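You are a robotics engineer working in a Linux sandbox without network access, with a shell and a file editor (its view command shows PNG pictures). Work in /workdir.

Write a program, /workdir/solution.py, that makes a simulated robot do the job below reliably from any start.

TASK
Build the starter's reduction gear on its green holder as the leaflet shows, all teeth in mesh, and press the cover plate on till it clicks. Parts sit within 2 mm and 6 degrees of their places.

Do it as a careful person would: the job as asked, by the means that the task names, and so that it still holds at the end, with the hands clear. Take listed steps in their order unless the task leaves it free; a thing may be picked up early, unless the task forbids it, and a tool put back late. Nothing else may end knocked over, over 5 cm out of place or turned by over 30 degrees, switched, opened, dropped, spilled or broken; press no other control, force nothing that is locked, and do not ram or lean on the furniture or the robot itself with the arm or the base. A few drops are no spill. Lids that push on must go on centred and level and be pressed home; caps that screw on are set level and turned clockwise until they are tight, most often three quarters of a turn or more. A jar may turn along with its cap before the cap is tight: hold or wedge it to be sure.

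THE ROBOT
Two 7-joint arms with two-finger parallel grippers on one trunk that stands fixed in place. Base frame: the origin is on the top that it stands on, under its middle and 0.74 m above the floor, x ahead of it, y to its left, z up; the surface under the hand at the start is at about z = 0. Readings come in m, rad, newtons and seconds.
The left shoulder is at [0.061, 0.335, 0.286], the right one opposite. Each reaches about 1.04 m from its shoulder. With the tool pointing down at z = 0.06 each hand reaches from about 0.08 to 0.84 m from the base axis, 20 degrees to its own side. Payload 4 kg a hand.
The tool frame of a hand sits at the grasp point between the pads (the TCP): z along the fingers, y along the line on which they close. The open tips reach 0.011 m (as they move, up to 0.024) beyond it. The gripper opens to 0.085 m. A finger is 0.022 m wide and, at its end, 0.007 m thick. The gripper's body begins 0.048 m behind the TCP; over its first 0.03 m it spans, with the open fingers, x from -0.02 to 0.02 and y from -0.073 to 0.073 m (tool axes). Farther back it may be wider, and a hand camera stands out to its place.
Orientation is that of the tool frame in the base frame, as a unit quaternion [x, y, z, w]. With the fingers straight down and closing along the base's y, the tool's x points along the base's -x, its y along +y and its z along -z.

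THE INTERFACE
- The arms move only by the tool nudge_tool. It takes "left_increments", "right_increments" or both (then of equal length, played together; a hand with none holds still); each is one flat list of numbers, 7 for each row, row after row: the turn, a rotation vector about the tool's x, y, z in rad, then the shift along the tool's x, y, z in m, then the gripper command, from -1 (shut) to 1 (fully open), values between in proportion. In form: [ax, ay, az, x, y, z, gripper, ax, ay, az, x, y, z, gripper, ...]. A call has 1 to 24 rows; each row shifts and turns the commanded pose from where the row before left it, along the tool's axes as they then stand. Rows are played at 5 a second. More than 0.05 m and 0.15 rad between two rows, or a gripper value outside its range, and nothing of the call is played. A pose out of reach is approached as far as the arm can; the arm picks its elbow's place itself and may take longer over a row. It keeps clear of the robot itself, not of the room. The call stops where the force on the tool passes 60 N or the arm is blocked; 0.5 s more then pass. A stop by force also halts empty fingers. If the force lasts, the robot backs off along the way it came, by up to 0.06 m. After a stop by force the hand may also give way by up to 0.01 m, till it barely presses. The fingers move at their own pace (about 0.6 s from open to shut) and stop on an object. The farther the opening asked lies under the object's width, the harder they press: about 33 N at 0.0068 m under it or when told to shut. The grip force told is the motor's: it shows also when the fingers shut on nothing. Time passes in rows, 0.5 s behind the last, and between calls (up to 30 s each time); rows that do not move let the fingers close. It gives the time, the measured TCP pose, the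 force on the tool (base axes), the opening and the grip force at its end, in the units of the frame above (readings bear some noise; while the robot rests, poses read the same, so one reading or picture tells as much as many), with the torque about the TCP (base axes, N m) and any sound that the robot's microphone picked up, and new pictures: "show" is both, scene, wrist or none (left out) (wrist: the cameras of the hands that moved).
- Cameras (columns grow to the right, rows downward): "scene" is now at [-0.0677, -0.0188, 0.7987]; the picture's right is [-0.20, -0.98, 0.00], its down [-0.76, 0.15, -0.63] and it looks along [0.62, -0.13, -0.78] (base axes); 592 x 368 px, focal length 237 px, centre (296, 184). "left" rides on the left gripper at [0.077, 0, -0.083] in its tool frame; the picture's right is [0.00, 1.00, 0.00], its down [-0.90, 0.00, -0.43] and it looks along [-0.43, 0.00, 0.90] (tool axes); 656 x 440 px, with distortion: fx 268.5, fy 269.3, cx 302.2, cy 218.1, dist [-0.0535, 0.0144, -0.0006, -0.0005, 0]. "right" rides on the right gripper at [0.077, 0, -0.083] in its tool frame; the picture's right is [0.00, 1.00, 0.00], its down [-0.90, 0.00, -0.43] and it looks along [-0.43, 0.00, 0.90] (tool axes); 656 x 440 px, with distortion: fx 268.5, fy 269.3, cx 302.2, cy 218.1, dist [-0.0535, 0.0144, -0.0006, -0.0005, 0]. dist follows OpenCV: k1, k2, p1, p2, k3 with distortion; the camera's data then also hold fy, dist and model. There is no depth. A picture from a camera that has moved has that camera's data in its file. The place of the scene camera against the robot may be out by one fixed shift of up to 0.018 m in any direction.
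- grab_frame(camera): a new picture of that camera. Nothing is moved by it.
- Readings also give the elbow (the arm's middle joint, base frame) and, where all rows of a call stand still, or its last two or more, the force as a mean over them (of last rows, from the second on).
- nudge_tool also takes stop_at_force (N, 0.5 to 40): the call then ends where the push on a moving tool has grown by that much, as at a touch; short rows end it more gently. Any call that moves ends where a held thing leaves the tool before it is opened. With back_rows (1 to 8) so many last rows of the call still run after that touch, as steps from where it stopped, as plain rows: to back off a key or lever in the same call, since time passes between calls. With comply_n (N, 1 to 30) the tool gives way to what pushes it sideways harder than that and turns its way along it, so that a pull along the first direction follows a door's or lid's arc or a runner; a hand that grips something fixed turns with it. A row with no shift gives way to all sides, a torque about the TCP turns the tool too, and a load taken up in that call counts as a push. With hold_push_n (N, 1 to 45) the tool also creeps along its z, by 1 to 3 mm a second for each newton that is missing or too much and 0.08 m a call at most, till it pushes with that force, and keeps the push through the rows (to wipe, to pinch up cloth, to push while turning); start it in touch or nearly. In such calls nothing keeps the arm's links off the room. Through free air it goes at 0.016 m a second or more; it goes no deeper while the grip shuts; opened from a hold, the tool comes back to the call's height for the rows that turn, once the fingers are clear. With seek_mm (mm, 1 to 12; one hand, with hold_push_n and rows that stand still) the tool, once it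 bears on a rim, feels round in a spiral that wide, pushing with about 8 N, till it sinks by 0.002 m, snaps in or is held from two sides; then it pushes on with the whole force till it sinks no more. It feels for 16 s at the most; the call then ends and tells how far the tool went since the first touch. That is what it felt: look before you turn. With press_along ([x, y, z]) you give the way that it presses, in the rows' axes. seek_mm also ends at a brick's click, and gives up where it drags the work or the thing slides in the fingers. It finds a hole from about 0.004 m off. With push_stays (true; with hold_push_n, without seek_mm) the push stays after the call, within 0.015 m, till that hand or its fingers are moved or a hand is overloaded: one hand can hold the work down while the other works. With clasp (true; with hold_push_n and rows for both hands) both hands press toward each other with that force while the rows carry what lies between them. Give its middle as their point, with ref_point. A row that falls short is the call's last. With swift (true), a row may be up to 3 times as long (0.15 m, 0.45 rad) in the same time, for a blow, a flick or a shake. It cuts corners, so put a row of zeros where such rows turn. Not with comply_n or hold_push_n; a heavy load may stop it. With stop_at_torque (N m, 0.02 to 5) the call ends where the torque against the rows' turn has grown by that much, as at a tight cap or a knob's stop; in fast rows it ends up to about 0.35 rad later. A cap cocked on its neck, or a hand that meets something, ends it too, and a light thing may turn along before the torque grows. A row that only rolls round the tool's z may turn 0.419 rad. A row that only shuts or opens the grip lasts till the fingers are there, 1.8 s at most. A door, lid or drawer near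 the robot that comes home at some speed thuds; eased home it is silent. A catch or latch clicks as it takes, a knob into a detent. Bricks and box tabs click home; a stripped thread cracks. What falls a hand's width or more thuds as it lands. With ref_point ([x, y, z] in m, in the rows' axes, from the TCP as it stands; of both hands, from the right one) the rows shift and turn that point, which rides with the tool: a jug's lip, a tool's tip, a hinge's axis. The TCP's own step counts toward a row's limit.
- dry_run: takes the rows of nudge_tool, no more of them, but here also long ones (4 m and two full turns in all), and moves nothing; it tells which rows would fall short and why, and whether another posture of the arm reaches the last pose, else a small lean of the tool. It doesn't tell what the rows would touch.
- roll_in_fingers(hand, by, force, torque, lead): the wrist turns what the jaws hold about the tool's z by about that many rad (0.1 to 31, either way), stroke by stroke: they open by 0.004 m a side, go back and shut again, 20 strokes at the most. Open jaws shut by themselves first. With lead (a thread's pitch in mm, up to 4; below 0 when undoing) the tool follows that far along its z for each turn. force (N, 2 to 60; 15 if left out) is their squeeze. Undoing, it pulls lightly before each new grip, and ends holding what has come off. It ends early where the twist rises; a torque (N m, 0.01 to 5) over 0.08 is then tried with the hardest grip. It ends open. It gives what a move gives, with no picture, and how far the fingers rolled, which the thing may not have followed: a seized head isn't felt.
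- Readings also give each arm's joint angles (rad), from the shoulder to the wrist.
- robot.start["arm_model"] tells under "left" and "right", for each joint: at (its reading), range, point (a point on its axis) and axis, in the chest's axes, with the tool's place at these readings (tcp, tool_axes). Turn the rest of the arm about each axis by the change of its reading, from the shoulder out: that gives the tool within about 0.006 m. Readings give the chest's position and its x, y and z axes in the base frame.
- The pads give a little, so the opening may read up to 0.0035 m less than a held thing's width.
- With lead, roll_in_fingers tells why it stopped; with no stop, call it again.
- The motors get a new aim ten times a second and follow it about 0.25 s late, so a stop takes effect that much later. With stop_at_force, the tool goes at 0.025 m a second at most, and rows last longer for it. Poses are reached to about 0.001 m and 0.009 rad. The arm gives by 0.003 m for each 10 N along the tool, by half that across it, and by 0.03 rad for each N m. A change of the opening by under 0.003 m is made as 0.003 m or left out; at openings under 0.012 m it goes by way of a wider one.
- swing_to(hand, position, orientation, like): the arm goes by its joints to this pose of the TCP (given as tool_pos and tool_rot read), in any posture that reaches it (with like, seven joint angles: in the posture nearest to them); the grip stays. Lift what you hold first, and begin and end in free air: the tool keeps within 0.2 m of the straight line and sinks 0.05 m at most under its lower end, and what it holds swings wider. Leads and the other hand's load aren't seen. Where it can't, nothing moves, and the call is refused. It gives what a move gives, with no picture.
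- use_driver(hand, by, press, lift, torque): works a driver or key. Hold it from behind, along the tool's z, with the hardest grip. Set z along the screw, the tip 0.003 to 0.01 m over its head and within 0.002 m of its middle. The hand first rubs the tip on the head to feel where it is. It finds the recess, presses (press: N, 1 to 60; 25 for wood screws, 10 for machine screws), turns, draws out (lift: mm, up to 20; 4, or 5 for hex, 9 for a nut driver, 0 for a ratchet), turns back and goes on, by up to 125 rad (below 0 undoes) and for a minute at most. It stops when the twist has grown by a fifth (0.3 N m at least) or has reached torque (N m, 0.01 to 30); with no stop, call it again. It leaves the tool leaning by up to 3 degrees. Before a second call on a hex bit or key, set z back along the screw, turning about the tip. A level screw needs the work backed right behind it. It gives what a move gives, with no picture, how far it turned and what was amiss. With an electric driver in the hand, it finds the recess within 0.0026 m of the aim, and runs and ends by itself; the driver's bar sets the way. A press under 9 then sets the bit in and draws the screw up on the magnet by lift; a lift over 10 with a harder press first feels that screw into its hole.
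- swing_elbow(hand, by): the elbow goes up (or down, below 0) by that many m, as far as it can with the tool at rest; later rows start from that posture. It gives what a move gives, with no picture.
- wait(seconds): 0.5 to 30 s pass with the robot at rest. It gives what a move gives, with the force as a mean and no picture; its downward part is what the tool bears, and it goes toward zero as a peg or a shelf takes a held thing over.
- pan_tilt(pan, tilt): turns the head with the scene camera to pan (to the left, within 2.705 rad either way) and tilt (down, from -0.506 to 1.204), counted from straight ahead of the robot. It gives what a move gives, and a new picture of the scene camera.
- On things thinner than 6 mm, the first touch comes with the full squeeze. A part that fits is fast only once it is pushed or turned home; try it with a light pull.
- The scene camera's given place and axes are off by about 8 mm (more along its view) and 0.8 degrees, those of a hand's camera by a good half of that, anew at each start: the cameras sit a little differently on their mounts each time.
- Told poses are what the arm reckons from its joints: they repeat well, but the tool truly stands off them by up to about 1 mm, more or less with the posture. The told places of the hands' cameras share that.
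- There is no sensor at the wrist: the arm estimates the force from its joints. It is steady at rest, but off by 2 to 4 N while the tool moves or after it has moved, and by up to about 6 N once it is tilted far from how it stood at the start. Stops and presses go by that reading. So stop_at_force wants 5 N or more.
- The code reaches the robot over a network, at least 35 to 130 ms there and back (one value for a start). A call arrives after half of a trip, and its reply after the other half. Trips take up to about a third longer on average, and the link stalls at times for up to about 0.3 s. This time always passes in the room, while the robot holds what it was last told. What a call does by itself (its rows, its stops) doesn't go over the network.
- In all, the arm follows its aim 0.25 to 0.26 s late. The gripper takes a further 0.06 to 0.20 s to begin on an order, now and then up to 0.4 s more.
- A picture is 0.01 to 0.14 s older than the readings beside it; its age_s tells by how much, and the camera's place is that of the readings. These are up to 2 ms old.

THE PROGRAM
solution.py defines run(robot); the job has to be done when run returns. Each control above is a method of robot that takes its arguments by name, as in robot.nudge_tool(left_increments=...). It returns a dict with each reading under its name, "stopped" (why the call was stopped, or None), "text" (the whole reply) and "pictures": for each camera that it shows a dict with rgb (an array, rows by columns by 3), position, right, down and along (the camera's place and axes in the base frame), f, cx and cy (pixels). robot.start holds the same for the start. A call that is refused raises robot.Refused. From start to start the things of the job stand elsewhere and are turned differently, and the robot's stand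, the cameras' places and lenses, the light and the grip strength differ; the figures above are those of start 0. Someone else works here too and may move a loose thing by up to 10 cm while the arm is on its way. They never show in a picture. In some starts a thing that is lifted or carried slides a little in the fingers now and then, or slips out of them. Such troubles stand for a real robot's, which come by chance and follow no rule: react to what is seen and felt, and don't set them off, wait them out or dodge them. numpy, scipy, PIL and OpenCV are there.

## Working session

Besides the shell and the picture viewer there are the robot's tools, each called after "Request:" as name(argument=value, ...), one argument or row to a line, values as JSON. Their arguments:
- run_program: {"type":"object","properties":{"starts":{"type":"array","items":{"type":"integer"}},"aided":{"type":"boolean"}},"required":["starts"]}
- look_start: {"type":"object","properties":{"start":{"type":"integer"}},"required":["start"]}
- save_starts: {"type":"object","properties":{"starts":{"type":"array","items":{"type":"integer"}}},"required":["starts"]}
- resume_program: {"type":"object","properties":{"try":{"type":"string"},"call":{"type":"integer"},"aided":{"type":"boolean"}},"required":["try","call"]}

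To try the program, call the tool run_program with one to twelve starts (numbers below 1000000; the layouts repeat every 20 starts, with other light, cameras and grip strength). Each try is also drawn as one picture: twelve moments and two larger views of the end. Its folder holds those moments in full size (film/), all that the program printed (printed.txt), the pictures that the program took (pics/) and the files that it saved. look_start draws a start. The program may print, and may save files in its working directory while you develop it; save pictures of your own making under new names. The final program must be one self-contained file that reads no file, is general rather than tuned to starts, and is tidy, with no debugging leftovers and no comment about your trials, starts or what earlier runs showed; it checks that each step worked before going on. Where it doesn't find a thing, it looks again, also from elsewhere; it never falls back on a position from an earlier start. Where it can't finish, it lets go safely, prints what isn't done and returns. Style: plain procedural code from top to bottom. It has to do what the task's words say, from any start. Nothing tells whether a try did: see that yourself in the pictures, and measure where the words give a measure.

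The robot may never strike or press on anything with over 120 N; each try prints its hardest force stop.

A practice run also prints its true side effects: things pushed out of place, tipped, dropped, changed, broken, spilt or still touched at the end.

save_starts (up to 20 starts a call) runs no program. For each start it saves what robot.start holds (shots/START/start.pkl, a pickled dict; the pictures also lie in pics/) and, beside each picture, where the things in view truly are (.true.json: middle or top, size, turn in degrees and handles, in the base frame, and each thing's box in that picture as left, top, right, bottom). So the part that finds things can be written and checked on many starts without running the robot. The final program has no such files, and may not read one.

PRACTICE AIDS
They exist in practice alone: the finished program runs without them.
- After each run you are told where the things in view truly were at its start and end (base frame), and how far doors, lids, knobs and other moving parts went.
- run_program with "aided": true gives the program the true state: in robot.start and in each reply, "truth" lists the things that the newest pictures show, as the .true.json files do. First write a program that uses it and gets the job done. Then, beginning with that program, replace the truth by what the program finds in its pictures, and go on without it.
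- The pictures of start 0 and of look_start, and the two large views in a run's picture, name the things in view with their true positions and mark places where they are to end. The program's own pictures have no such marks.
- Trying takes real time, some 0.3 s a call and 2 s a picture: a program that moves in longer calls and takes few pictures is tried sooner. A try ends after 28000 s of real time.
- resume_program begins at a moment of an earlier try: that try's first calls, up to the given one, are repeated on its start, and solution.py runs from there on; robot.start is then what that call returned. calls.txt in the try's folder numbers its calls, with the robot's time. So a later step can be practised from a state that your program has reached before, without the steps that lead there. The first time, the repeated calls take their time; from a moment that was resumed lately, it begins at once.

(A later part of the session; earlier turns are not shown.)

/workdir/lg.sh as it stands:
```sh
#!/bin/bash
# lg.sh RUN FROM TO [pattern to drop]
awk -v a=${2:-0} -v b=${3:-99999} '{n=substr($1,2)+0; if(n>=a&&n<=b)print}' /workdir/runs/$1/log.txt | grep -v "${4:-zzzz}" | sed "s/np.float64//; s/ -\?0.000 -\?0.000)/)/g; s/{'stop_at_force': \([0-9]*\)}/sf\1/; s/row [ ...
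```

```bash
cd /workdir && head -c 6000 runs/047_start250/log.txt | cut -c1-260 | grep -v "DRY\|covers" | head -50; grep -n "STOCK" runs/047_start250/log.txt | cut -c1-900
```

```text
[54 116s] STOCK False {'left': array([356.81, -39.94,  -1.22,   0.  ]), 'right': array([357.14, -39.62,  -1.28,   0.  ])} [483.14 194.33   0.     1.56] [534.64 -46.98   0.     0.  ]
[54 116s]    case(260,83)0.86 carrier(102,139)0.77 ring(229,215)0.82 sun(482,155)0.66 cover(375,-290)0.88 bush(247,-131)0.89 bush(188,-112)0.70 bush(278,-343)0.70 planet(359,67)0.84 planet(248,-242)0.78 damper(366,-191)0.92 damper(411,81)0.74 damper(339,-133)0
[61 154s]  choose case ('right', '(295.7 96.8 57.0 | -1.206 0.000 0.000)', 0, 8.0, 20.0, 'deep 11.0')
[64 160s]  revisit case (260.4 83.3 -0.5 | 2.760 0.000 0.000) -> ('case', '(260.9 83.8 -1.0 | 2.758 0.000 0.000)', np.float64(0.88))
[65 160s]  choose case ('right', '(296.3 97.2 56.5 | -1.208 0.000 0.000)', 0, 8.0, 20.0, 'deep 11.0')
[68 166s]    play move r (296.7 96.9 81.3 | -1.208 -0.002 0.001) e (0.4 -0.3 -0.2 | -0.001 -0.002 0.001) F [-1.2, -1.9, -0.7] w 19.6 {'stop_at_force': 12}  
[68 166s]   refine 1 (-0.1 0.2 -0.3 | -0.000 0.000 0.000) 0.88
[68 166s]   refine 2 (-0.1 0.1 -0.3 | -0.000 0.000 0.000) 0.86
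[69 168s]    play move r (296.2 97.2 56.5 | -1.208 -0.002 0.001) e (0.0 -0.1 0.3 | -0.000 -0.002 0.001) F [-1.5, 1.5, 3.1] w 19.6 {'stop_at_force': 9}  
[72 172s]  grasp True w 8.0 (-0.0 -37.8 -57.9 | -2.318 -0.001 -0.001)
[75 179s] DROPPED case seat (329.2 -66.1 168.0 | -3.965 -0.002 0.001) w 0.0
[84 193s]  gear [0. 0. 0. 0.] pin 0.000
[84 193s]  LOCATE case 0.05 [ 318.45 -157.95  104.44] tilt 39 TRUE []
[84 193s]  CLEAR False
[89 209s]  ABOUT (329.2 -66.1 168.0 | -3.965 -0.002 0.001)   suspects (317,-236)0.78
[99 230s]  LOCATE case 0.37 [ 332.88 -243.07   20.57] tilt 171 TRUE [([0.332, -0.25, 0.023], 178)]
[100 230s]  choose case-askew ('left', '(329.6 -233.2 47.2 | 2.169 1.087 0.132)', 1, np.float64(32.0), np.float64(44.7), 'deep 10.5')
[103 267s]    play move l (331.1 -232.6 72.0 | 2.165 1.082 0.133) e (0.2 -0.1 0.3 | -0.003 -0.005 0.001) F [1.6, -0.9, 0.1] w 45.2 {'stop_at_force': 12}  
[104 270s]    play move l (330.8 -233.7 51.9 | 2.154 1.100 0.111) e (1.2 -0.5 4.7 | -0.014 0.012 -0.021) F [1.7, -0.4, 1.6] w 45.2 {'stop_at_force': 9} row 7 (left hand): the force on the tool changed by as much as was asked; the c 
[106 272s]  grasp False w 45.2 None
[113 288s]  ABOUT (316.7 -236.1 21.7 | )   suspects (324,-236)0.81
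[119 298s]  LOCATE case 0.48 [ 333.48 -243.68   24.07] tilt 179 TRUE [([0.332, -0.251, 0.023], 178)]
[120 298s]  choose case-askew ('left', '(341.1 -231.4 51.2 | 0.984 1.034 -0.019)', 1, np.float64(32.0), np.float64(45.8), 'deep 8.3')
[123 335s]    play move l (340.2 -231.4 73.4 | 0.987 1.035 -0.014) e (-0.7 -0.1 -0.1 | 0.003 0.001 0.004) F [1.9, 0.9, 0.7] w 46.4 {'stop_at_force': 12}  
[124 337s]    play move l (341.4 -231.5 52.0 | 0.982 1.036 -0.019) e (0.3 -0.1 0.8 | -0.002 0.002 -0.000) F [1.7, -1.2, 3.0] w 46.4 {'stop_at_force': 9}  
[127 342s]  grasp True w 32.0 (38.9 0.2 -40.2 | -1.247 -0.479 0.960)
[133 357s]    play move l (215.2 43.3 62.5 | 3.925 -1.050 0.001) e (0.3 0.3 0.8 | -0.002 0.000 0.001) F [2.6, 0.9, -1.5] w 32.0 {'stop_at_force': 9}  
[134 359s]    play move l (215.1 43.3 55.6 | 3.929 -1.056 -0.006) e (0.2 0.3 0.9 | 0.002 -0.006 -0.006) F [2.6, -0.7, 1.4] w 32.0 {'stop_at_force': 6}  
[138 364s]  PUT DOWN [189.1   18.    56.96]
[145 382s]  ABOUT (189.1 18.0 57.0 | ) case(201,17)0.86  suspects 
[146 382s]  choose case ('left', '(215.8 -17.6 56.9 | 3.554 0.000 0.000)', 0, 8.0, 20.0, 'deep 11.0')
[148 386s]  revisit case (200.6 17.0 -0.5 | 3.030 0.000 0.000) -> ('case', '(200.3 17.1 -0.7 | 3.029 0.000 0.000)', np.float64(0.88))
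[149 386s]  choose case ('left', '(215.4 -17.5 56.8 | 3.553 0.000 0.000)', 0, 8.0, 20.0, 'deep 11.0')
[152 393s]    play move l (215.7 -17.1 82.0 | 3.554 -0.004 0.001) e (0.3 0.4 0.2 | 0.001 -0.004 0.001) F [-0.4, -3.3, 1.0] w 19.6 {'stop_at_force': 12}  
[152 393s]   refine 1 (-0.1 0.8 -0.1 | -0.004 0.000 0.000) 0.08
[154 395s]  grasp False w 19.6 None
[156 398s]  revisit case (200.3 17.1 -0.7 | 3.029 0.000 0.000) -> None
[162 412s]  ABOUT (200.3 17.1 -0.7 | 3.029 0.000 0.000) case(240,81)0.84  suspects 
[163 412s]  choose case ('left', '(254.3 46.4 56.9 | 3.540 0.000 0.000)', 0, 8.0, 20.0, 'deep 11.0')
[165 416s]  revisit case (239.7 81.2 -0.6 | 3.017 0.000 0.000) -> ('case', '(239.8 81.6 -0.8 | 3.017 0.000 0.000)', np.float64(0.93))
[166 416s]  choose case ('left', '(254.5 46.8 56.7 | 3.541 0.000 0.000)', 0, 8.0, 20.0, 'deep 11.0')
[169 423s]    play move l (254.9 47.0 81.5 | 3.538 0.001 -0.004) e (0.4 0.2 -0.2 | -0.003 0.001 -0.004) F [0.0, -2.5, 0.0] w 20.4 {'stop_at_force': 12}  
[169 423s]   refine 1 (0.1 0.2 -0.1 | -0.000 0.000 0.000) 0.87
[169 423s]   refine 2 (0.0 0.1 -0.1 | 0.000 0.000 0.000) 0.9
[170 425s]    play move l (255.0 46.8 57.0 | 3.538 0.000 -0.002) e (0.4 -0.1 0.4 | -0.003 0.000 -0.002) F [-1.0, -3.8, 0.5] w 20.4 {'stop_at_force': 9}  
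[173 430s]  grasp True w 8.0 (0.5 -37.8 -57.1 | -0.524 -0.000 0.000)
[178 440s]    play move l (337.5 -7.1 105.4 | 0.530 -0.003 -0.005) e (0.1 0.4 0.0 | 0.003 -0.003 -0.005) F [-0.9, -1.7, -1.9] w 8.0 {'stop_at_force': 6}  
[178 440s]  insert True (0.1 0.4 1.5 | 0.003 -0.003 -0.005)
[182 445s]    play move l (356.9 -40.5 119.1 | 0.530 0.001 0.002) e (0.1 -0.6 -0.0 | 0.002 0.001 0.002) F [-0.5, -0.3, 1.1] w 70.4 {'stop_at_force': 8}  
[183 447s]    play move l (357.2 -40.2 107.9 | 0.532 0.001 0.002) e (0.4 -0.3 4.8 | 0.004 0.001 0.002) F [-1.4, -1.9, 2.0] w 70.4 {'stop_at_force': 7} row 9 (left hand): the force on the tool changed by as much as was asked; the c 
1:[54 116s] STOCK False {'left': array([356.81, -39.94,  -1.22,   0.  ]), 'right': array([357.14, -39.62,  -1.28,   0.  ])} [483.14 194.33   0.     1.56] [534.64 -46.98   0.     0.  ]
239:[620 1127s] STOCK False {'left': array([356.81, -39.94,  -1.22,   0.  ]), 'right': array([357.14, -39.62,  -1.28,   0.  ])} [483.14 194.33   0.     1.56] [537.14 -44.48   0.     0.  ]
245:[701 1274s] STOCK True {'left': array([356.81, -39.94,  -1.22,   0.  ]), 'right': array([357.14, -39.62,  -1.28,   0.  ])} [483.14 194.33   0.     1.56] [537.14 -44.48   0.     0.  ]
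```

```bash
cd /workdir && cat src/90*.py src/60*.py
```

```text
# ---------------------------------------------------------------- the job

def begin(robot):
    state.clear()
    state.update({
        'robot': robot,
        'reply': robot.start,
        'heard': '',
        'at work': None,  # the hand that may move over the table; the other one is parked
        'mount': {},
        'holder seen by': {},
        'play': np.zeros(4),  # how the case sits off the holder's axes
        'pin': 0.0,  # the direction of the carrier's first pin
        'loose': [],
        'suspects': [],
        'misses': [],
        'failed grips': [],
        'clutter': np.zeros((0, 2)),
        'may lie': {'carrier'},
        'held': None,
        'built': []})
    state['aim'] = {hand: measured(hand) for hand in HANDS}
    state['trail'] = {hand: [] for hand in HANDS}
    state['width'] = {hand: OPEN for hand in HANDS}


def look_over():
    if not find_holder():
        return
    park('left')
    if any(take_turn(hand) for hand in HANDS):
        take_stock()


def build():
    """Builds the parts in, in the order of the leaflet, as far as that goes."""
    while state['at work'] and missing() and build_in(missing()[0]):
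        state['built'].append(missing()[0])
        state['suspects'] = []


def leave_off():
    """Sets down what is still held, and takes the hand away from the gear."""
    hand = state['at work']
    if hand and holds(hand):
        put_down(hand)
    if hand:
        park(hand)


def report():
    if 'holder' not in state:
        print('Not done: the green holder is nowhere to be seen, so no part is built in.')
    elif missing():
        print('Not done. Still to be built in: ' + ', '.join(missing()) + '.')
    else:
        print('The gear is built and its cover has clicked on.')


def run(robot):
    begin(robot)
    for step in (look_over, build, leave_off):
        try:
            step()
        except robot.Refused as refusal:
            print('The robot refused a step:', refusal)
    report()
# ---------------------------------------------------------------- picking a part up

# How the fingers can come at a grip: their lean, their shift to the side and how much wider than the part they open.
APPROACHES = [(0, 0, 12)] + [(side * lean, -side * 4, 12) for lean in (0.3, 0.6, 0.8) for side in (1, -1)]
CRAMPED = [(lean, shift, 5) for lean, shift, _ in APPROACHES] + [(0, 7, 5), (0, -7, 5)]


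def lean_of(matrix):
    return math.acos(np.clip(matrix[2, 2], -1, 1))


def is_askew(shape):
    return 'outline' not in shape


def is_small(kind):
    return extent(kind) < 25


def rests(shape, relation):
    """The forms in which a part can be set down, if it is held so; the most useful first.

    Each comes with its rank and with its place in the hand's axes. A part that was taken up askew is
    only turned as far upright as the hand can lean, and finds its rest by itself.
    """
    kind, own = shape['kind'], relation @ frame(shape['origin'])
    if is_askew(shape) and (kind != 'sun' or lean_of(own) >= 0.9):
        centre, slant, bearing = moved(middle(kind), own), lean_of(own), math.atan2(own[1, 2], own[0, 2])
        return [(max(0, slant - lean) * extent(kind) / 15, None, frame([*centre, bearing, min(slant, lean)]))
                for lean in (1.05, 0.9, 0.7, 0.4, 0)]
    on_table = [SUN_ON_TIP if rest is STANDING['sun'] else rest for rest in FORMS if rest['kind'] == kind]
    forms = [(rank, rest, own @ frame([0, 0, 0, turn]) @ np.linalg.inv(frame(rest['origin'])))
             for rank, rest in enumerate(on_table) for turn in (0, STANDING[kind]['period'])]
    return [option for option in forms if lean_of(option[2]) < 0.9]


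def approaches(shape):
    """Pairs of a grip and a way to come at it. For a part that lies askew, a great many are drawn by lot."""
    small = is_small(shape['kind'])
    if not is_askew(shape):
        return list(itertools.product(shape['grips'], APPROACHES + CRAMPED * small))
    random = np.random.default_rng(len(state['misses']))
    low, high = ((1.8, -0.95, -9.5, 2.5), (6, 0.95, 9.5, 10)) if small else ((4, -1.1, -7, 6), (11, 1.1, 7, 14))
    return [((*grip[:5], bite, grip[5]), approach) for grip, (bite, *approach)
            in zip(random.choice(shape['grips'], 6000), random.uniform(low, high, (6000, 4)))]


def detour_of(hand, shape, relation):
    """How far from the gear a part is that is held so, and how awkward it is to put in.

    The detour is 0 if the part can go straight into the gear, 1 if it has first to be stood on the table,
    and more if it has first to be laid down in another way.
    """
    kind, own = shape['kind'], relation @ frame(shape['origin'])
    if is_askew(shape):
        return 1 + (lean_of(own) > 2.2), 0
    if lean_of(own) < PARTS[kind]['lean']:
        awkward = min(strain(hand, q) for q in entries(hand, kind, own))
        if awkward < 10:
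            return 0, awkward
    return 1 + rests(shape, relation)[0][0], 0


def failures_like(q):
    """How often a grip has failed in this pose. Poses that are much like it count in part."""
    return sum(math.exp(-np.sum(((q - old) / pose(12, 12, 12, 0.4, 0.4, 0.4)) ** 2)) for old in state['failed grips'])


def grasp_options(thing):
    """The ways to close on the thing without touching anything else, the best first."""
    shape, points, options = thing['form'], obstacles(thing), []
    for (x, y, z, yaw, width, bite, roll), (lean, shift, spare) in approaches(shape):
        depth, opened = min(bite, (z - 1.6 - 7.5 * math.sin(abs(lean))) / math.cos(lean)), min(width + spare, OPEN)
        grip = frame([x, y, z, yaw, 0, roll])
        hold = grip @ frame([0, 0, 0, 0, lean]) @ frame([shift, 0, tip_reach(width) - depth])
        q, back = place_of(frame(thing['place']) @ hold), pose(*(frame(thing['place']) @ grip)[:3, 2])
        hands = [hand for hand in HANDS if strain(hand, wound(hand, q)) < 10]
        gap = room([q, q + 5 * back, q + 40 * back], opened, points, enough=0.3) if hands else 0
        if gap < (0.3 if is_askew(shape) else 1.2) or is_askew(shape) and fouls(q, back, width, opened, thing, points):
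            continue
        slant = lean_of(np.linalg.inv(frame(shape['origin'])) @ hold)
        tilted = abs(lean) + 3 * abs(roll) + (2 if is_small(shape['kind']) else 5) * slant
        cramped = max(0, 10 - gap) / 4 + 1 / gap + (12 - spare) / 3
        unsure = width / 8 - min(depth, 11 - abs(shift)) / 1.5
        for hand in hands:
            goal, (detour, awkward) = wound(hand, q), detour_of(hand, shape, np.linalg.inv(hold))
            bother = 0.7 * (hand != state['at work']) + 0.1 * abs(goal[3] - state['aim'][hand][3])
            if failures_like(goal) < 1.5:
                cost = strain(hand, goal) + awkward + tilted + cramped + unsure + bother + 4 * failures_like(goal)
                options.append({'hand': hand, 'pose': goal, 'hover': goal + (max(depth, 2) + 14) * back,
                                'width': width, 'open': opened, 'detour': detour, 'cost': cost})
    return sorted(options, key=lambda plan: (plan['detour'], plan['cost']))


def fouls(q, back, width, opened, thing, others):
    """Whether the hand meets the thing as it comes in from the back, or anything but the grip as it closes."""
    return min(room([q + way * back for way in (0, 10, 25)], opened, surface(thing)),
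               room([q], width + 2, np.vstack([surface(thing), others]))) < 0.1


def over(plan):
    return at_height(plan['hover'], max(plan['hover'][2] + 5, 120))


def choose_grasp(thing):
    """The best of the ways to take the thing that an arm reaches, or None."""
    options = grasp_options(thing)
    for detour, hand in dict.fromkeys((plan['detour'], plan['hand']) for plan in options):
        plans = [plan for plan in options if plan['detour'] == detour and plan['hand'] == hand]
        for plan in plans[:16] if hand in state['mount'] and take_turn(hand) else ():
            state['width'][hand] = plan['open']
            if way_to(hand, over(plan), then=[plan['pose']], but=thing):
                return plan
    return None


def revisit(thing, view):
    """Strikes the thing off the list, and lists it anew if the close picture shows it there or near by."""
    strike(thing)
    if view is None:
        return None
    kind, near = thing['form']['kind'], thing['place'][:2]
    seen = max(pin_down(thing['form'], view, np.r_[near, ground(thing['form'], near) or 0]),
               judged(thing['form'], view, thing['place']), key=lambda seen: seen['sure'])
    if seen['sure'] < 0.7:
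        found = [seen] + search(kind, [view], near, 130)
        seen = max(found, key=lambda seen: seen['sure'] - 0.2 * (distance(seen['place'], near) > 20))
    if seen['form'] is thing['form'] and distance(seen['place'], near) < 3:
        seen['sure'] += np.clip((thing['sure'] - seen['sure']) / 2, 0, 0.13)
    if seen['sure'] < 0.55 or promise(seen) < 0.2:
        return None
    if seen['form'] is STANDING['planet']:
        seen['place'][3] = tooth_angle(view, seen['place'])
    elif seen['form'] is LYING_DAMPER:
        seen['place'], _ = refine(LYING_DAMPER, [view], pose(*seen['place'][:3], slot_angle(view, seen['place'])))
    elif seen['form'] is STANDING['damper'] or seen['form'] is BLANK_DAMPER:
        seen['form'] = STANDING['damper'] if shows_slot(view, seen['place']) else BLANK_DAMPER
    strike(*(other for other in state['loose'] if listed(other, [seen])))
    state['loose'].append(seen)
    return seen


def holds(hand):
    return state['held'] is not None and abs(opening(hand) - state['held']['width']) < 2


def withdraw(hand, width, z=SKY):
    """Opens the fingers this far and draws them straight up."""
    set_fingers(hand, width)
    state['held'] = None
    move(hand, [at_height(state['aim'][hand], max(z, state['aim'][hand][2] + 20))], step=25)


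def aloft(q):
    """The pose, at the height at which the held part passes over the gear."""
    return at_height(q, max(SKY, (125 if built('sun') else 110) + q[2] - moved(load_points(), frame(q))[:, 2].min()))


def still_there(plan, thing, above):
    """Checks the thing's place in a picture from close above it. Gives the pose in which to close on it, or None."""
    shape, q, close = thing['form'], plan['pose'], picture(plan['hand'])
    relation = np.linalg.inv(frame(thing['place'])) @ frame(q)
    place, sure = refine(shape, [close], thing['place'])
    if sure < 0.4 or np.abs(place_of(frame(place) @ relation) - q)[:2].max() > 3:
        return None
    if shape is STANDING['ring'] and is_upturned(close, place):
        thing.update(askew('ring', frame(place) @ frame([0, 0, 14, 0, 0, TURN / 2]), 1.0))
        return None
    thing['place'], _ = refine(shape, [above, close], thing['place'])
    target = place_of(frame(thing['place']) @ relation)
    return np.r_[target[:3], nearest(target[3], q[3]), target[4:]]


def grasp(plan, thing, above=None):
    """Comes down over the thing, closes on it and lifts it. Tells whether it got hold of it."""
    hand, q = plan['hand'], None
    state['width'][hand] = plan['open']
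    if (go(hand, over(plan), then=[plan['pose']], but=thing)
            and move(hand, [plan['hover']], step=15, show='wrist', stop_at_force=12)):
        q = still_there(plan, thing, above) if above else plan['pose']
        if q is None:
            withdraw(hand, plan['open'])
            return False
        move(hand, [q + plan['hover'] - plan['pose'], q], step=5, stop_at_force=9)
    if q is not None and measured(hand)[2] < q[2] + 2.5:
        set_fingers(hand, max(0.0, plan['width'] - 8))
        miss = place_of(np.linalg.inv(frame(measured(hand))) @ frame(q))
        place = place_of(frame(miss * pose(1, 0, 1, 0, 1, 0)) @ np.linalg.inv(frame(q)) @ frame(thing['place']))
        if abs(opening(hand) - plan['width']) < (2 if above else 3.5):
            state['held'] = {'form': thing['form'], 'width': opening(hand), 'place': place}
            strike(thing)
            if move(hand, [raised(q, 8)], step=4):
                move(hand, [aloft(q)], step=25)
            return True
    state['failed grips'].append(plan['pose'])
    withdraw(hand, plan['open'])
    return False


def fetch(thing):
    """Takes a close look at the thing and lifts it. Gives the way in which it was taken, or None."""
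    kind, plan, tried = thing['form']['kind'], choose_grasp(thing), False
    for _ in range(4):
        hand = state['at work']
        state['width'][hand] = OPEN
        yaw = (plan['pose'] if plan else state['aim'][hand])[3]
        above = look_down(hand, thing['place'], yaw, back=0 if is_small(kind) else 15)
        expected, thing = thing['place'], revisit(thing, above)
        if thing is None:
            state['misses'].append((kind, expected))
            return look_about(kind, expected)
        plan, shift = choose_grasp(thing), distance(thing['place'], expected)
        if plan is None and shift < 25:
            break
        if plan and plan['hand'] == hand and shift < 25:
            if grasp(plan, thing, None if tried and shift < 2 else above):
                return plan
            if is_askew(thing['form']):
                strike(thing)
                return None if set_right(thing) else look_about(kind, expected)
            tried = True
    strike(thing)
    return investigate(kind, thing['place'])


def handy(shape, place, detour):
    """Whether a part that rests there could be taken with ease, and with no longer a detour than this."""
    return any(plan['detour'] <= detour and strain(plan['hand'], plan['pose']) < 1.5
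               for plan in grasp_options({'form': shape, 'place': place}))


def free_spots(hand, size, points):
    """Spots on the table that have room for a part of this size, each with how ill it suits."""
    spots = [by_holder(x, y) for x in range(-190, 101, 25) for y in range(-330, 331, 30)]
    gaps = [distance(points[points[:, 2] < SKY], xy) - size for xy in spots]
    return [(xy, strain(hand, wound(hand, pose(*xy, 30))) + max(0, 80 - gap) / 30 + 2 * misses_at(xy, within=70))
            for xy, gap in zip(spots, gaps) if gap > 5]


def put_down(hand):
    """Sets the held part on a free patch of the table, standing if the hand can lean so far.

    Gives the spot where the part was last held, or None if it is listed in its new place.
    """
    held, points, floor, options = state['held'], obstacles(), floor_of(hand), []
    move(hand, [aloft(state['aim'][hand])], step=25)
    size = extent(held['form']['kind'])
    spots = free_spots(hand, size, points)
    for rank, shape, relation in rests(held['form'], frame(held['place'])):
        q = place_of(np.linalg.inv(relation))
        foot = moved(load_points(), frame(q))[:, 2].min()
        fall = max(0, foot + 2.5 - hand_points(q, held['width'] + 12)[:, 2].min())
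        for (xy, unfit), yaw in itertools.product(spots, np.arange(0, TURN, TURN / 8)):
            goal = wound(hand, place_of(frame([*xy, floor - foot + fall, yaw]) @ frame(q)))
            cost = unfit + strain(hand, goal) + 0.2 * abs(goal[3] - state['aim'][hand][3])
            cost += 5 * rank + max(0, fall - 8) / (4 if shape else 1)
            options.append((cost, rank, goal, shape, pose(*xy, floor, yaw)))
    for _, rank, q, shape, place in sorted(options, key=lambda option: option[0])[:120]:
        fits = holds(hand) and room([q], held['width'] + 12, points) > 3 and (not shape or handy(shape, place, rank))
        if fits and go(hand, raised(q, 30), aloft(q)[2], then=[q]):
            break
    else:
        q, shape = raised(state['aim'][hand], floor - moved(load_points(), frame(state['aim'][hand]))[:, 2].min()), None
    if holds(hand) and move(hand, [raised(q, 6)], step=10, stop_at_force=9):
        move(hand, [raised(q, -1)], step=2, stop_at_force=6)
    known, spot = shape and holds(hand), moved(load_points(), frame(state['aim'][hand])).mean(axis=0)
    state['loose'] += [{'form': shape, 'place': place, 'sure': 1.0}] if known else []
    state['misses'].append((None, spot))
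    set_fingers(hand, min(held['width'] + 12, OPEN))
    state['held'] = None
    move(hand, [state['aim'][hand] + pose(*(frame(state['aim'][hand])[:3, 2] * (10 + 1.5 * size)))], step=12)
    withdraw(hand, state['width'][hand])
    return None if known else spot


def coax(thing, toward):
    """Sets the shut fingers on a part that they can't get round, and drags it a little toward a spot."""
    hand, points, others, options = state['at work'], surface(thing), obstacles(), []
    top = np.average(points, axis=0, weights=np.exp(points[:, 2]))
    way = pose(*(toward[:2] - thing['place'][:2]), 0)
    way *= min(1, 18 / np.linalg.norm(way))
    for turn, lean, x, y in itertools.product(np.arange(-2, 2, 0.2), np.linspace(-0.9, 0.9, 7), (-7, 0, 7), (-4, 0, 4)):
        tip = frame([*top, middle_yaw(hand, top) + turn, lean])
        q = wound(hand, place_of(tip @ frame([x if abs(lean) < 0.1 else -11 * np.sign(lean), y, tip_reach(0)])))
        hover = q + pose(*tip[:3, 2]) * 40
        gap = room([*np.linspace(hover, q, 4), *np.linspace(q, q + way, 4) - pose(0, 0, 2)], 0, others, enough=0.1)
        merit = min(gap, 3) - 5 * (gap < 0.1) - strain(hand, q) - abs(lean) - abs(x) / 20 - abs(y) / 10
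        options.append((merit, hover, q))
    _, hover, q = max(options, key=lambda option: option[0])
    state['width'][hand] = 0.0
    if not go(hand, at_height(hover, max(hover[2], SKY)), then=[hover, q]):
        return
    if move(hand, [hover], step=15, stop_at_force=12) and move(hand, [raised(q, 4)], step=5, stop_at_force=9):
        move(hand, [raised(q, -2)], step=1, stop_at_force=6)
        bear_down(hand, 7, way, stop_at_force=14)
    move(hand, [raised(state['aim'][hand], 4), state['aim'][hand] + hover - q], step=12)
    withdraw(hand, 0.0)


def open_ground(thing):
    """A spot near the thing, on the side on which there is most room."""
    points = obstacles(thing)
    rays = zip(*(arc(radius, 0, 24, thing['place'][:2]) for radius in (20, 40, 60)))
    return max(rays, key=lambda ray: sum(distance(points[points[:, 2] < SKY], spot) for spot in ray))[0]


def set_right(thing, toward=None):
    """Takes up a part that lies askew and sets it on the table. Tells whether it did.

    If there is no way to take it, or that has failed twice running, it is dragged toward a spot or onto open ground.
    """
    plan = choose_grasp(thing) if misses_at(thing['place']) % 3 < 2 else None
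    state['misses'].append((None, thing['place']))
    if plan and grasp(plan, thing):
        spot = put_down(plan['hand'])
        if spot is not None:
            look_about(thing['form']['kind'], spot)
        return True
    if plan is None:
        coax(thing, open_ground(thing) if toward is None else toward)
    return False


def investigate(kind, spot):
    """Looks closely at a spot on the table where such a part may lie askew, and sets it right."""
    hand = min(state['mount'], key=lambda hand: strain(hand, wound(hand, pose(*spot[:2], 60))))
    views = look_round(hand, spot, SKY + 15) if take_turn(hand) else []
    views, floor = [marked(unexplained(view, kind), kind) for view in views], floor_of(hand) + 63 * on_block(spot)
    thing = locate(kind, views, spot, extent(kind) + 10, (floor, floor + 4)) if len(views) > 1 else None
    if not thing or thing['sure'] * np.median([fills(thing, view) * stands_out(thing, view) for view in views]) < 0.18:
        state['misses'].append((kind, spot))
        return
    strike(*(other for other in state['loose']
             if listed(other, [thing]) and (other['sure'] < 0.7 or other['form']['kind'] == kind)))
    if not set_right(thing):
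        look_about(kind, spot)
```

```bash
cd /workdir && grep -n "STOCK" runs/047_start250/log.txt -A1 | cut -c1-700; cat src/45*.py
```

```text
1:[54 116s] STOCK False {'left': array([356.81, -39.94,  -1.22,   0.  ]), 'right': array([357.14, -39.62,  -1.28,   0.  ])} [483.14 194.33   0.     1.56] [534.64 -46.98   0.     0.  ]
2-[54 116s]    case(260,83)0.86 carrier(102,139)0.77 ring(229,215)0.82 sun(482,155)0.66 cover(375,-290)0.88 bush(247,-131)0.89 bush(188,-112)0.70 bush(278,-343)0.70 planet(359,67)0.84 planet(248,-242)0.78 damper(366,-191)0.92 damper(411,81)0.74 damper(339,-133)0.69 damper(261,393)0.58  suspects 
--
239:[620 1127s] STOCK False {'left': array([356.81, -39.94,  -1.22,   0.  ]), 'right': array([357.14, -39.62,  -1.28,   0.  ])} [483.14 194.33   0.     1.56] [537.14 -44.48   0.     0.  ]
240-[620 1127s]    sun(483,155)0.64 cover(379,-297)0.86  suspects (207,-392)0.75 (532,218)0.43 (17,-300)0.31
--
245:[701 1274s] STOCK True {'left': array([356.81, -39.94,  -1.22,   0.  ]), 'right': array([357.14, -39.62,  -1.28,   0.  ])} [483.14 194.33   0.     1.56] [537.14 -44.48   0.     0.  ]
246-[701 1274s]    sun(483,155)0.63 cover(379,-297)0.89  suspects (342,623)0.60 (207,-392)0.59 (455,540)0.58
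# ---------------------------------------------------------------- finding things in pictures

def hidden(view, points):
    """Which of the points lie low down behind the block or the gear, as the view sees them."""
    def sight_line_at(z):
        return points + (view['eye'] - points) * (z - points[..., 2:]) / (view['eye'][2] - points[..., 2:])

    behind = np.linalg.norm(sight_line_at(75)[..., :2] - state['holder'][:2], axis=-1) < 45
    if 'block' in state:
        on_top = moved(sight_line_at(63), np.linalg.inv(frame(state['block'])))
        behind |= (np.abs(on_top[..., :2]) < (68, 33)).all(axis=-1)
    return behind & (points[..., 2] < 50)


def tint_shares(views, tints, centre, half, z, cell):
    """For each cell of the level round the centre: how much the views agree that it has each of the tints."""
    total = weights = 0
    for view in views:
        masks = np.dstack([cv2.inRange(view['tints'], *tint) for tint in tints]).astype(np.float32) / 255
        image, weight, points = overhead(dict(view, masks=masks), centre, half, z, cell, 'masks')
        weight = (weight * np.float32([1, 0.2])[hidden(view, points).astype(int)]) ** 2
        total, weights = total + np.moveaxis(np.atleast_3d(image), 2, 0) * weight, weights + weight
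    return total / np.maximum(weights, 0.002), points


def along(share, outline, cell):
    return cv2.filter2D(share, -1, stencil(outline, cell)[..., 2], borderType=cv2.BORDER_CONSTANT)


def find_leaflet(views):
    """Notes the middle of the leaflet's foot: a long line with white behind it and none before it."""
    (share,), points = tint_shares(views, [GREY], by_holder(190, 0), 340, 0, 2.5)
    near = np.linalg.norm(points[..., :2] - by_holder(190, 0), axis=-1) < 120
    best = 0.5
    for yaw in state['holder'][3] + np.arange(-0.2, 0.2, 0.02):
        behind, before = (along(share, turned(edge((x, -210, 0), (x, 210, 0), 200), yaw), 2.5) for x in (4, -4))
        score = (behind - before) * near
        if score.max() > best:
            best, state['leaflet'] = score.max(), np.r_[points[peak(score)], yaw]


def find_block(views):
    """Notes the place of the wooden block that holds the sun gear."""
    yaws, centre = np.arange(0, TURN / 2, 0.04), by_holder(-80, 0)
    score, best, points = match(views, [turned(BLOCK, yaw) for yaw in yaws], centre, 500, 2)
    (wood,), _ = tint_shares(views, [WOOD], centre, 500, 63, 2)
    score = score * (along(wood, arc(22, 0, 60), 2) > 0.5)
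    if score.max() > 0.42:
        state['block'] = np.r_[points[peak(score)][:2], 0, yaws[best[peak(score)]]]


def seen_from(name, xy):
    """The spot in the axes of the holder, the block or the leaflet."""
    return moved(np.r_[xy[:2], 0], np.linalg.inv(frame(state[name])))[:2]


def on_block(xy):
    return 'block' in state and (np.abs(seen_from('block', xy)) < (65, 30)).all()


def could_lie(xy):
    """Whether a loose thing could be at this spot: not on the holder's tower or bolts, nor on or behind the leaflet."""
    (x, y), (behind, beside) = seen_from('holder', xy), seen_from('leaflet', xy)
    on_tower, on_bolt = math.hypot(x, y) < 34, math.hypot(abs(x - 12.5) - 50.5, abs(y) - 48) < 10
    return not (on_tower or on_bolt or behind > (0 if abs(beside) < 230 else 150))


def ground(shape, xy):
    """The height of what the form would rest on at this spot, or None if it could not be there."""
    x, y = seen_from('holder', xy)
    if not could_lie(xy):
        return None
    if shape is STANDING['sun']:
        return None if 'block' in state and np.linalg.norm(seen_from('block', xy)) > 160 else 0
    if on_block(xy) and shape['around'] < 30:
        return 63
    return 6 if -50 < x < 75 and abs(y) < 60 else 0


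def patches(shape, views, centre, half):
    """Spots where the form's tint lies on bare ground as it would on the part, each with how much so."""
    cell, spots = 1.5 if half < 200 else 2.0, []
    face, around = np.vstack([arc(radius, 0, 90) for radius in shape['face']]), arc(shape['around'], 0, 90)
    levels = [(0, centre, half)]
    if 'block' in state and shape['kind'] in state['may lie']:
        levels.append((63, state['block'], 100))
    for rise, *area in levels:
        (share, *bare), points = tint_shares(views, [shape['tint'], WOOD, GREEN], *area, shape['level'] + rise, cell)
        score = along(share, face, cell) - along(share, around, cell)
        score *= np.minimum(2 * along(sum(bare), around, cell), 1)
        for spot in best_cells(score, round(min(shape['around'], 30) / cell), 0.3, 80):
            height = ground(shape, points[spot][:2])
            if height is not None and abs(height - rise) < 10:
                spots.append((score[spot], np.r_[points[spot][:2], height]))
    return sorted(spots, key=lambda spot: -spot[0])[:10]


def stands_out(thing, view):
    """How much of a narrow band round the thing's silhouette shows bare ground."""
    body = silhouette(view, [surface(thing)])
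    band = (cv2.dilate(body, np.ones((9, 9))) > cv2.dilate(body, np.ones((3, 3)))) & (view['clear'] > 0)
    bare = cv2.inRange(view['tints'], *WOOD) | cv2.inRange(view['tints'], *GREEN)
    return np.count_nonzero(bare[band]) / max(1, band.sum())


def fills(thing, view):
    """How much of the thing's body is seen to be unlike the bare table."""
    unlike_table = (cv2.inRange(view['tints'], *PLAIN) == 0) * view['clear'].astype(np.float32)
    return sample(unlike_table, project(view, surface(thing))).mean()


def sharpest(views, point, size):
    """The view that best shows a thing of this size at the point, or None."""
    def dimness(view):
        _, weight, about = overhead(view, point, size, point[2], size / 2)
        covered = (weight == 0) | hidden(view, about)
        return view['eye'][2] + 2 * np.linalg.norm(view['eye'][:2] - point[:2]) + 600 * covered.mean()

    showing = [view for view in views if overhead(view, point, 12, point[2], 12)[1].min() > 0]
    return min(showing, default=None, key=dimness)


def flattened(outline, view, near, level):
    """The outline, if it stood near that spot, as the view throws it on the level."""
    scale = (view['eye'][2] - level) / (view['eye'][2] - outline[:, 2:3])
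    under = view['eye'][:2] - near[:2]
    return np.c_[under + (outline[:, :2] - under) * scale, np.full(len(outline), level), outline[:, 3:]]


def refine(shape, views, place):
    """The form's place, fitted to the views, and how well it fits. It counts as upright unless it clearly leans."""
    def scene(place):
        return [(view, placed(shape['outline'], place)) for view in views]

    if shape['tilt']:
        place, sure = fit(scene, place, [3, 3, 1, 0.1, shape['tilt'], shape['tilt']])
        if np.hypot(*place[4:]) > 0.08:
            return place, sure
        top = moved(np.array([0, 0, shape['level']]), frame(place))
        place = pose(*top[:2], floor_of(views[0]['camera']), place[3])
    return fit(scene, place, [3, 3, 0.2 + 8 * shape['tilt'], 0.1 * bool(shape['period']), 0, 0])


def judged(shape, view, place):
    """The thing of this form that fits best from that place on, with how sure that is."""
    place, sure = refine(shape, [view], place)
    thing = {'form': shape, 'place': place, 'sure': sure}
    if shape['around'] < 30:
        thing['sure'] *= stands_out(thing, view)
    elif shape is LYING_CARRIER:
        thing['sure'] *= 1.2  # its round edges are faint
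    return thing


def pin_down(shape, view, near):
    """The thing of this form that fits best close to a spot, with how sure that is."""
    floor, size = floor_of(view['camera']) + near[2], np.abs(shape['outline'][:, :2]).max()
    cell, slack = min(max(size / 40, 0.5), 1.3), 4 + size / 2
    yaws = np.arange(0, shape['period'] or 0.01, min(0.12, 2 * cell / size))
    outlines = [flattened(placed(shape['outline'], [0, 0, floor, yaw]), view, near, shape['level'] + floor)
                for yaw in yaws]
    score, best, points = match([view], outlines, near, 1.2 * size + slack, cell)
    score = score * (np.linalg.norm(points[..., :2] - near[:2], axis=-1) < slack)
    found = [judged(shape, view, pose(*points[spot][:2], floor, yaws[best[spot]]))
             for spot in best_cells(score, 1, 0.7 * score.max() - 0.01, 3)]
    return max(found, key=lambda thing: thing['sure'])


def search(kind, views, centre, half):
    """The things of this kind that the views show round the centre, the surest first."""
    found, wanted = [], PARTS[kind]['count'] - built(kind)
    others = [thing for thing in state['loose'] if thing['form']['kind'] != kind and thing['sure'] > 0.7]
    for shape in FORMS:
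        sought = shape is STANDING[kind] or shape['kind'] == kind and kind in state['may lie']
        for share, near in patches(shape, views, centre, half) if sought else ():
            view = sharpest(views, near + [0, 0, shape['level']], extent(kind))
            if view and sum(thing['sure'] > 0.78 for thing in found) < wanted:
                thing = pin_down(shape, view, near)
                thing['sure'] *= min(1, share / 0.75) ** 0.5 * (1 if shape is STANDING[kind] else 0.9)
                found += [] if listed(thing, others) else [thing]
    found.sort(key=lambda thing: -thing['sure'])
    return [thing for k, thing in enumerate(found) if thing['sure'] > 0.45 and not listed(thing, found[:k])]


def listed(thing, things):
    """Whether one of the things takes up this one's spot."""
    bodies = (np.vstack([surface(other), other['place'][:3]]) for other in things)
    return any(distance(points, thing['place']) < 8 for points in bodies)


def tint_along(view, place, a, b):
    return sample(view['tints'], project(view, placed(edge(a, b, 5), place)[:, :3])).mean(axis=0)


def shows_slot(view, place):
    """Whether an upright damper, seen from above, is darker in its middle than at its two ends."""
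    light = [tint_along(view, place, (-2, y, 14), (2, y, 14))[2] for y in (-6, -1.5, 0, 1.5, 6)]
    return min(light[0], light[4]) - min(light[1:4]) > 0.11


def slot_angle(view, place):
    """The direction in which a lying damper's slot opens: there the table's warm tint shows through."""
    ahead, behind = (tint_along(view, place, (x, -1.5, 8), (x, 1.5, 8))[0] for x in (5, -5))
    return place[3] + (0 if ahead > behind else TURN / 2)


def is_upturned(view, place):
    """Whether a ring lies upside down: then a slanting view shows its lugs lower than its rim."""
    flush, sunk = (find_edges(view, placed(LUGS, raised(place, -by)), 1.5)[2].mean() for by in (0, 4))
    return sunk > flush - 0.2


def tooth_angle(view, place):
    """The direction of one of a planet's 18 teeth."""
    circles = np.stack([placed(arc(radius, 11.5, 180), np.r_[place[:3], 0])[:, :3] for radius in (10.4, 10.9, 11.4)])
    shade = sample(view['tones'], project(view, circles), cv2.INTER_CUBIC)[..., 2].mean(axis=0)
    return np.angle(np.sum(shade * np.exp(18j * (np.arange(180) + 0.5) * TURN / 180))) / 18
```

```bash
cd /workdir && cat src/70*.py
```

```text
# ---------------------------------------------------------------- putting a part into the gear

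def gear_place(hand):
    """The gear's axis on the table and the direction of its ear, as this hand reckons them."""
    return holder_for(hand) + state['play']


def homes(hand, kind, number=None):
    """The places, all alike, in which the part of this kind and number, or else the next one, is at home."""
    *axis, floor, ear = gear_place(hand)
    number = built(kind) if number is None else number
    pocket, pin = (first + number * TURN / 3 for first in (ear + TURN / 2, state['pin']))
    meshed = pin - (48 * (pin - ear - TURN / 2) - TURN / 2) / 18
    out, yaw, count = {'case': ((0, 0), ear, 1), 'damper': (polar(42.95, pocket), pocket, 2),
                       'ring': ((0, 0), pocket, 3), 'bush': (polar(18.75, pin), 0, 18),
                       'planet': (polar(18.75, pin), meshed, 18)}.get(kind, ((0, 0), pin, 18))
    return [pose(*np.add(axis, out), floor + PARTS[kind]['seat'], yaw + k * TURN / count) for k in range(count)]


def entries(hand, kind, relation):
    """The poses in which the hand would hold the part at home, given the place of its own axes in the hand's."""
    return [wound(hand, place_of(frame(home) @ np.linalg.inv(relation))) for home in homes(hand, kind)]


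def built_things():
    return [{'form': STANDING[kind], 'place': homes(state['at work'], kind, number)[0], 'sure': 1.0}
            for kind in PARTS for number in range(built(kind))]


def note_gear(view):
    """Notes how the case and the carrier's pins stand in a picture from above."""
    hand = view['camera']
    rim = placed(CASE_RIM, [0, 0, PARTS['case']['seat']])
    axis, sure = fit(lambda place: [(view, placed(rim, place))], holder_for(hand), [2, 2, 0.2, 0.03])
    if sure > 0.5:
        state['play'] = (axis - holder_for(hand)) * [0.5, 0.5, 0, 1]
    if built('carrier') and not built('sun'):
        bushes = [turned(placed(BUSH, [18.75, 0, 66]), yaw) for yaw in THIRDS[:built('bush')]]
        top = placed(np.vstack([threefold(PIN), *bushes]), [0, 0, PARTS['carrier']['seat']])
        yaws = state['pin'] + np.arange(-TURN / 6, TURN / 6, 0.02)
        outlines = [flattened(placed(top, [0, 0, axis[2], yaw]), view, axis, 90) for yaw in yaws]
        _, best, _ = match([view], outlines, axis, 30, 0.3)
        guess = [*axis[:3], yaws[best[len(best) // 2, len(best) // 2]]]
        state['pin'] = fit(lambda place: [(view, placed(top, place))], guess, [0.3, 0.3, 0.1, 0.05])[0][3]


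def seen_home(hand, kind):
    """How distinctly, from 0 to 1, a picture shows the next part of this kind in its place."""
    state['width'][hand] = OPEN
    view = look_down(hand, state['holder'], state['aim'][hand][3], back=28)
    if view is None:
        return 0.0
    note_gear(view)
    _, _, distinct, seen = find_edges(view, placed(MARKS[kind], homes(hand, kind)[0]), 2)
    return np.median(distinct[seen]) if seen.any() else 0.0


def insert(hand, kind, q):
    """Lowers the held part, feeling for its hole if need be, as far as the fingers can go with it."""
    part, width = PARTS[kind], state['held']['width']
    clear = 0 if kind == 'case' else floor_of(hand) + RIM + 1 - hand_points(q, width)[:, 2].min()
    drop = max(part['drop'], clear)
    lead = load_points()[np.argmin(moved(load_points(), frame(q))[:, 2])]
    for seek, twist in ((3, 0), (4, 0.12), (5, -0.12)):
        q = q + pose(0, 0, 0, twist * (kind in ('planet', 'sun')))
        hover = raised(q, part['entry'] + 4)
        move(hand, [hover], step=20)
        trim(hand, hover, 0.45, lead)
        for _ in range(2):
            if not holds(hand):
                return False
            if move(hand, [raised(q, drop)], step=2, stop_at_force=6):
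                return True
        bear_down(hand, 8, seek_mm=seek)
        miss = measured(hand) - q
        if miss[2] < max(drop, 6) + 2 and np.hypot(*miss[:2]) < seek + 2:
            return move(hand, [at_height(state['aim'][hand], q[2] + max(drop, miss[2]))], step=10)
        move(hand, [raised(state['aim'][hand], 20)], step=20)
    return False


def seat(hand, kind):
    """Carries the held part to the gear and lets it go once it has entered its place. Tells whether it did."""
    poses = entries(hand, kind, frame(state['held']['place']) @ frame(state['held']['form']['origin']))
    for q in sorted(poses, key=lambda q: strain(hand, q) + 0.2 * abs(q[3] - state['aim'][hand][3])):
        if holds(hand) and go(hand, aloft(q), then=[raised(q, PARTS[kind]['drop'])]):
            if not insert(hand, kind, q):
                return False
            withdraw(hand, state['held']['width'] + 7, state['aim'][hand][2] + 25)
            return True
    return False


def press_home(hand, kind):
    """Presses the part down with the finger tips. Tells whether they then rest where its top should be.

    The cover has also to click.
    """
    def silent():
        return kind == 'cover' and 'snap' not in state['heard']

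    part = PARTS[kind]
    q = pose(*homes(hand, kind)[0][:2], floor_of(hand) + part['top'] + tip_reach(part['tips']), state['aim'][hand][3])
    state['width'][hand] = part['tips']
    move(hand, [at_height(q, max(state['aim'][hand][2], q[2] + 20))])
    move(hand, [raised(q, 12)], step=8, stop_at_force=8)
    move(hand, [raised(q, -4)], step=2, stop_at_force=7)
    for force in part['press']:
        if measured(hand)[2] > q[2] + 1.5 or silent():
            bear_down(hand, force)
    down = -2.8 < measured(hand)[2] - q[2] < 1.5
    withdraw(hand, part['tips'])
    return down and not silent()


def clear_gear(kind, before, pressed):
    """Gets a part that has gone astray out of the gear, going by what has changed since the pictures before.

    Tells whether the part has fallen into its place instead, and is home.
    """
    hand = before[0]['camera']
    for _ in range(6):
        state['width'][hand] = OPEN
        views = [look(hand, old['tool']) for old in before] if take_turn(hand) else []
        views = [marked(view, kind, old) for view, old in zip(views, before) if view]
        if len(views) < 2:
            return False
        note_gear(views[0])
        stray = locate(kind, views, state['holder'], 48, (min(70, PARTS[kind]['seat'] + BODY[kind][:, 2].min()), 93))
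        if stray['sure'] < 0.3:
            return False
        own = frame(stray['place']) @ frame(stray['form']['origin'])
        if not pressed and lean_of(own) < 0.3 and distance(stray['place'], homes(hand, kind)[0]) < 3:
            pressed = True
            if press_home(hand, kind) and seen_home(hand, kind) > 0.5:
                return True
        else:
            set_right(stray, gear_place(hand))
    return False


def build_in(kind):
    """Gets the next part of this kind into the gear, trying anew where that fails. Tells whether it is home."""
    before, surveys = look_round(state['at work'], state['holder'], SKY + extent(kind)), 0
    state['heard'] = ''
    for _ in range(24):
        if listed_as(kind):
            plan = fetch(listed_as(kind)[0])
        elif state['suspects']:
            plan = investigate(kind, state['suspects'].pop(0)['place'])
        elif surveys < 3:
            state['may lie'].add(kind)
            plan, surveys = take_stock(wide=surveys > 0), surveys + 1
        else:
            return False
        if plan is None:
            continue
        hand = plan['hand']
        seated = not plan['detour'] and seat(hand, kind)
        if seated and press_home(hand, kind) and seen_home(hand, kind) > 0.5:
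            return True
        last_seen = put_down(hand) if holds(hand) else state['aim'][hand]
        if last_seen is None:
            continue
        withdraw(hand, plan['open'])
        if before and distance(last_seen, state['holder']) < 140 and clear_gear(kind, before, seated):
            return True
        look_about(kind, last_seen)
    return False
```

```bash
cd /workdir && W=220 ./lg.sh 047_start250 618 640; W=220 ./lg.sh 047_start250 700 722; sed -n '618,630p' runs/047_start250/calls.txt | cut -c1-200; cat t35.py; cat lib.py
```

```text
[620] STOCK False {left: array([356.81, -39.94,  -1.22,   0.  ]), right: array([357.14, -39.62,  -1.28,   0.  ])} [483.14 194.33   0.     1.56] [537.14 -44.48   0.     0.  ]
[620] sun(483,155)0.64 cover(379,-297)0.86  suspects (207,-392)0.75 (532,218)0.43 (17,-300)0.31
[629] LOCATE planet 0.21 [563.37 181.01  21.81] tilt 77 TRUE []
[636] LOCATE planet 0.72 [  16.96 -309.77    6.14] tilt 59 TRUE []
[639] DRY left hand would fall short: row 2, 3, 4, 5, 6, 7 (row 2: the arm would meet the other arm; short by 0.131 m and 0.0 rad; another posture of the arm reaches the last pose)
[640] DRY left hand would fall short: row 3, 4, 5 (row 3: the arm would meet the other arm; short by 0.215 m and 0.052 rad; another posture of the arm reaches the last pose)
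[701] STOCK True {left: array([356.81, -39.94,  -1.22,   0.  ]), right: array([357.14, -39.62,  -1.28,   0.  ])} [483.14 194.33   0.     1.56] [537.14 -44.48   0.     0.  ]
[701] sun(483,155)0.63 cover(379,-297)0.89  suspects (342,623)0.60 (207,-392)0.59 (455,540)0.58
[710] LOCATE planet 0.49 [345.24 621.74   3.69] tilt 75 TRUE []
[721] LOCATE planet 0.55 [467.53 538.14   6.45] tilt 84 TRUE []
[722] choose planet-askew (left, (474.0 537.3 35.6 | 3.581 -0.340 -0.118), 1, (12.0), np.float64(21.8), deep 5.8)
618 1123.7 s nudge_tool
619 1123.8 s dry_run
620 1126.7 s nudge_tool
621 1144.8 s dry_run
622 1148.4 s nudge_tool
623 1149.9 s swing_elbow
624 1150.0 s dry_run
625 1154.0 s nudge_tool
626 1154.0 s dry_run
627 1155.6 s nudge_tool
628 1155.7 s dry_run
629 1159.2 s nudge_tool
630 1164.6 s dry_run
from lib import *
ims=[]
def add(r,n,lab=''):
    v=[v for v in load_views(r) if v['n']==n][0]
    im=cv2.imdecode(v['png'],1); cv2.putText(im,f"{r} {v['n']} {v['who'][1]} {fmt(v['tool'])}",(2,14),0,0.45,(255,255,0),1); ims.append(im)
for a in sys.argv[1:]:
    r,n=a.split(':'); 
    ns=[v['n'] for v in load_views(r)]; n=min(ns,key=lambda k:abs(k-int(n)))
    add(r,n)
save(ims,2)
import glob,json,pickle,sys,time
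for _f in sorted(glob.glob('/workdir/src/[0-9]*.py')): exec(compile(open(_f).read(),_f,'exec'))
from PIL import Image
np.set_printoptions(suppress=True,precision=2,linewidth=170)
def save(ims,cols=3,name='/workdir/pics/s.png'):
    h=max(i.shape[0] for i in ims); w=max(i.shape[1] for i in ims); S=np.zeros((h*((len(ims)+cols-1)//cols),w*cols,3),np.uint8)
    for i,im in enumerate(ims):
        if im.ndim==2: im=np.repeat(im[...,None],3,2)
        S[(i//cols)*h:(i//cols)*h+im.shape[0],(i%cols)*w:(i%cols)*w+im.shape[1]]=np.clip(im,0,255)
    Image.fromarray(S).save(name)
def overlay(v,E,n=300,col=(255,0,0),margin=8,text=''):
    uv=project(v,E[:,:3]); c=(uv.max(0)+uv.min(0))/2
    half=(uv.max(0)-uv.min(0)).max()/2+margin; z=n/(2*half)
    im=cv2.warpAffine(v['rgb'],np.array([[z,0,(half-c[0])*z],[0,z,(half-c[1])*z]]),(n,n),flags=cv2.INTER_CUBIC)
    im=(255*(im/255.)**0.75).astype(np.uint8)
    if col:
        for q in (uv+half-c)*z: cv2.circle(im,(int(q[0]*16),int(q[1]*16)),14,col,-1,cv2.LINE_AA,4)
    cv2.putText(im,text,(2,12),0,0.4,(255,255,0),1)
    return im
def start_views(s):
    state.update(reply=pickle.load(open(f'/workdir/shots/{s}/start.pkl','rb')),mount={})
    return [picture(c) for c in ('scene','left','right')]

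def load_survey(s,run=None):
    f=sorted(glob.glob(f'/workdir/runs/{run or "*"}_start{s}/survey.pkl'))[-1]
    d=pickle.load(open(f,'rb')); state.update(d)
    for v in d['views']: v['tones']=cv2.GaussianBlur(16*np.sqrt(v['rgb'].astype(np.float32)+8),(0,0),0.6)
    d['views'][:]=[tinted(v) for v in d['views']]
    state['holder']=np.mean(list(d['holder seen by'].values()),axis=0)
    th={}
    for v in d['views']:
        t=v.get('truth') or []
        if isinstance(t,dict): t=[x for l in t.values() for x in (l['things'] if isinstance(l,dict) else l)]
        for x in t: th[(x['name'],tuple(np.round(np.array(x['centre'])[:2]*100)))]=x
    return d['views'],list(th.values())
def mosaic(V,c=(280,0),half=480,z=0,cell=1.5):
    ims,ws=[],[]
    for v in V:
        im,w,P=overhead(v,c,half,z,cell); ims.append(im); ws.append(w)
    ims=np.array(ims); ws=np.array(ws)**6
    m=(ims*ws[...,None]).sum(0)/(ws.sum(0)[...,None]+1e-12)
    return np.clip(m**2/256-8,0,255)[::-1,::-1].astype(np.uint8).copy()
def run_dir(r): return (glob.glob(f'/workdir/runs/{r}') or sorted(glob.glob(f'/workdir/runs/{r}*')))[-1]
def load_views(r,pick=None):
    V=pickle.load(open(run_dir(r)+'/views.pkl','rb'))
    return V
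def full(v):
    v=dict(v); v['rgb']=cv2.imdecode(v['png'],1)
    v['tones']=cv2.GaussianBlur(16*np.sqrt(v['rgb'].astype(np.float32)+8),(0,0),0.6)
    state['held']=v['held'] and {"form":(FORMS+[SUN_ON_TIP])[v["held"][0]] if isinstance(v["held"][0],int) else v["held"][0],'place':v['held'][1]}
    return tinted(masked(v))
def load_state(r,n=None):
    state['may lie']=set(PARTS); state['clutter']=np.zeros((0,2)); state['failed grips']=[]
    f=sorted(glob.glob(run_dir(r)+'/state*.pkl'))
    f=f[0] if n is None else [x for x in f if int(x[-8:-4])<=n][-1]
    d=pickle.load(open(f,'rb')); un=lambda t:dict(t,form=(FORMS+[SUN_ON_TIP])[t["form"]] if isinstance(t["form"],int) else t["form"])
    state.update(d); state.update(suspects=[],loose=[un(t) for t in d["loose"]],built=[t if isinstance(t,str) else FORMS[t["form"]]["kind"] for t in d["built"]],held=d["held"] and un(d["held"]))
def truths(v):
    t=v.get('truth') or []
    if isinstance(t,dict): t=[x for l in t.values() for x in (l['things'] if isinstance(l,dict) else l)]
    return t
def fmt(q): return '('+' '.join(f'{x:.1f}' for x in q[:3])+' | '+' '.join(f'{x:.3f}' for x in q[3:])+')'
```

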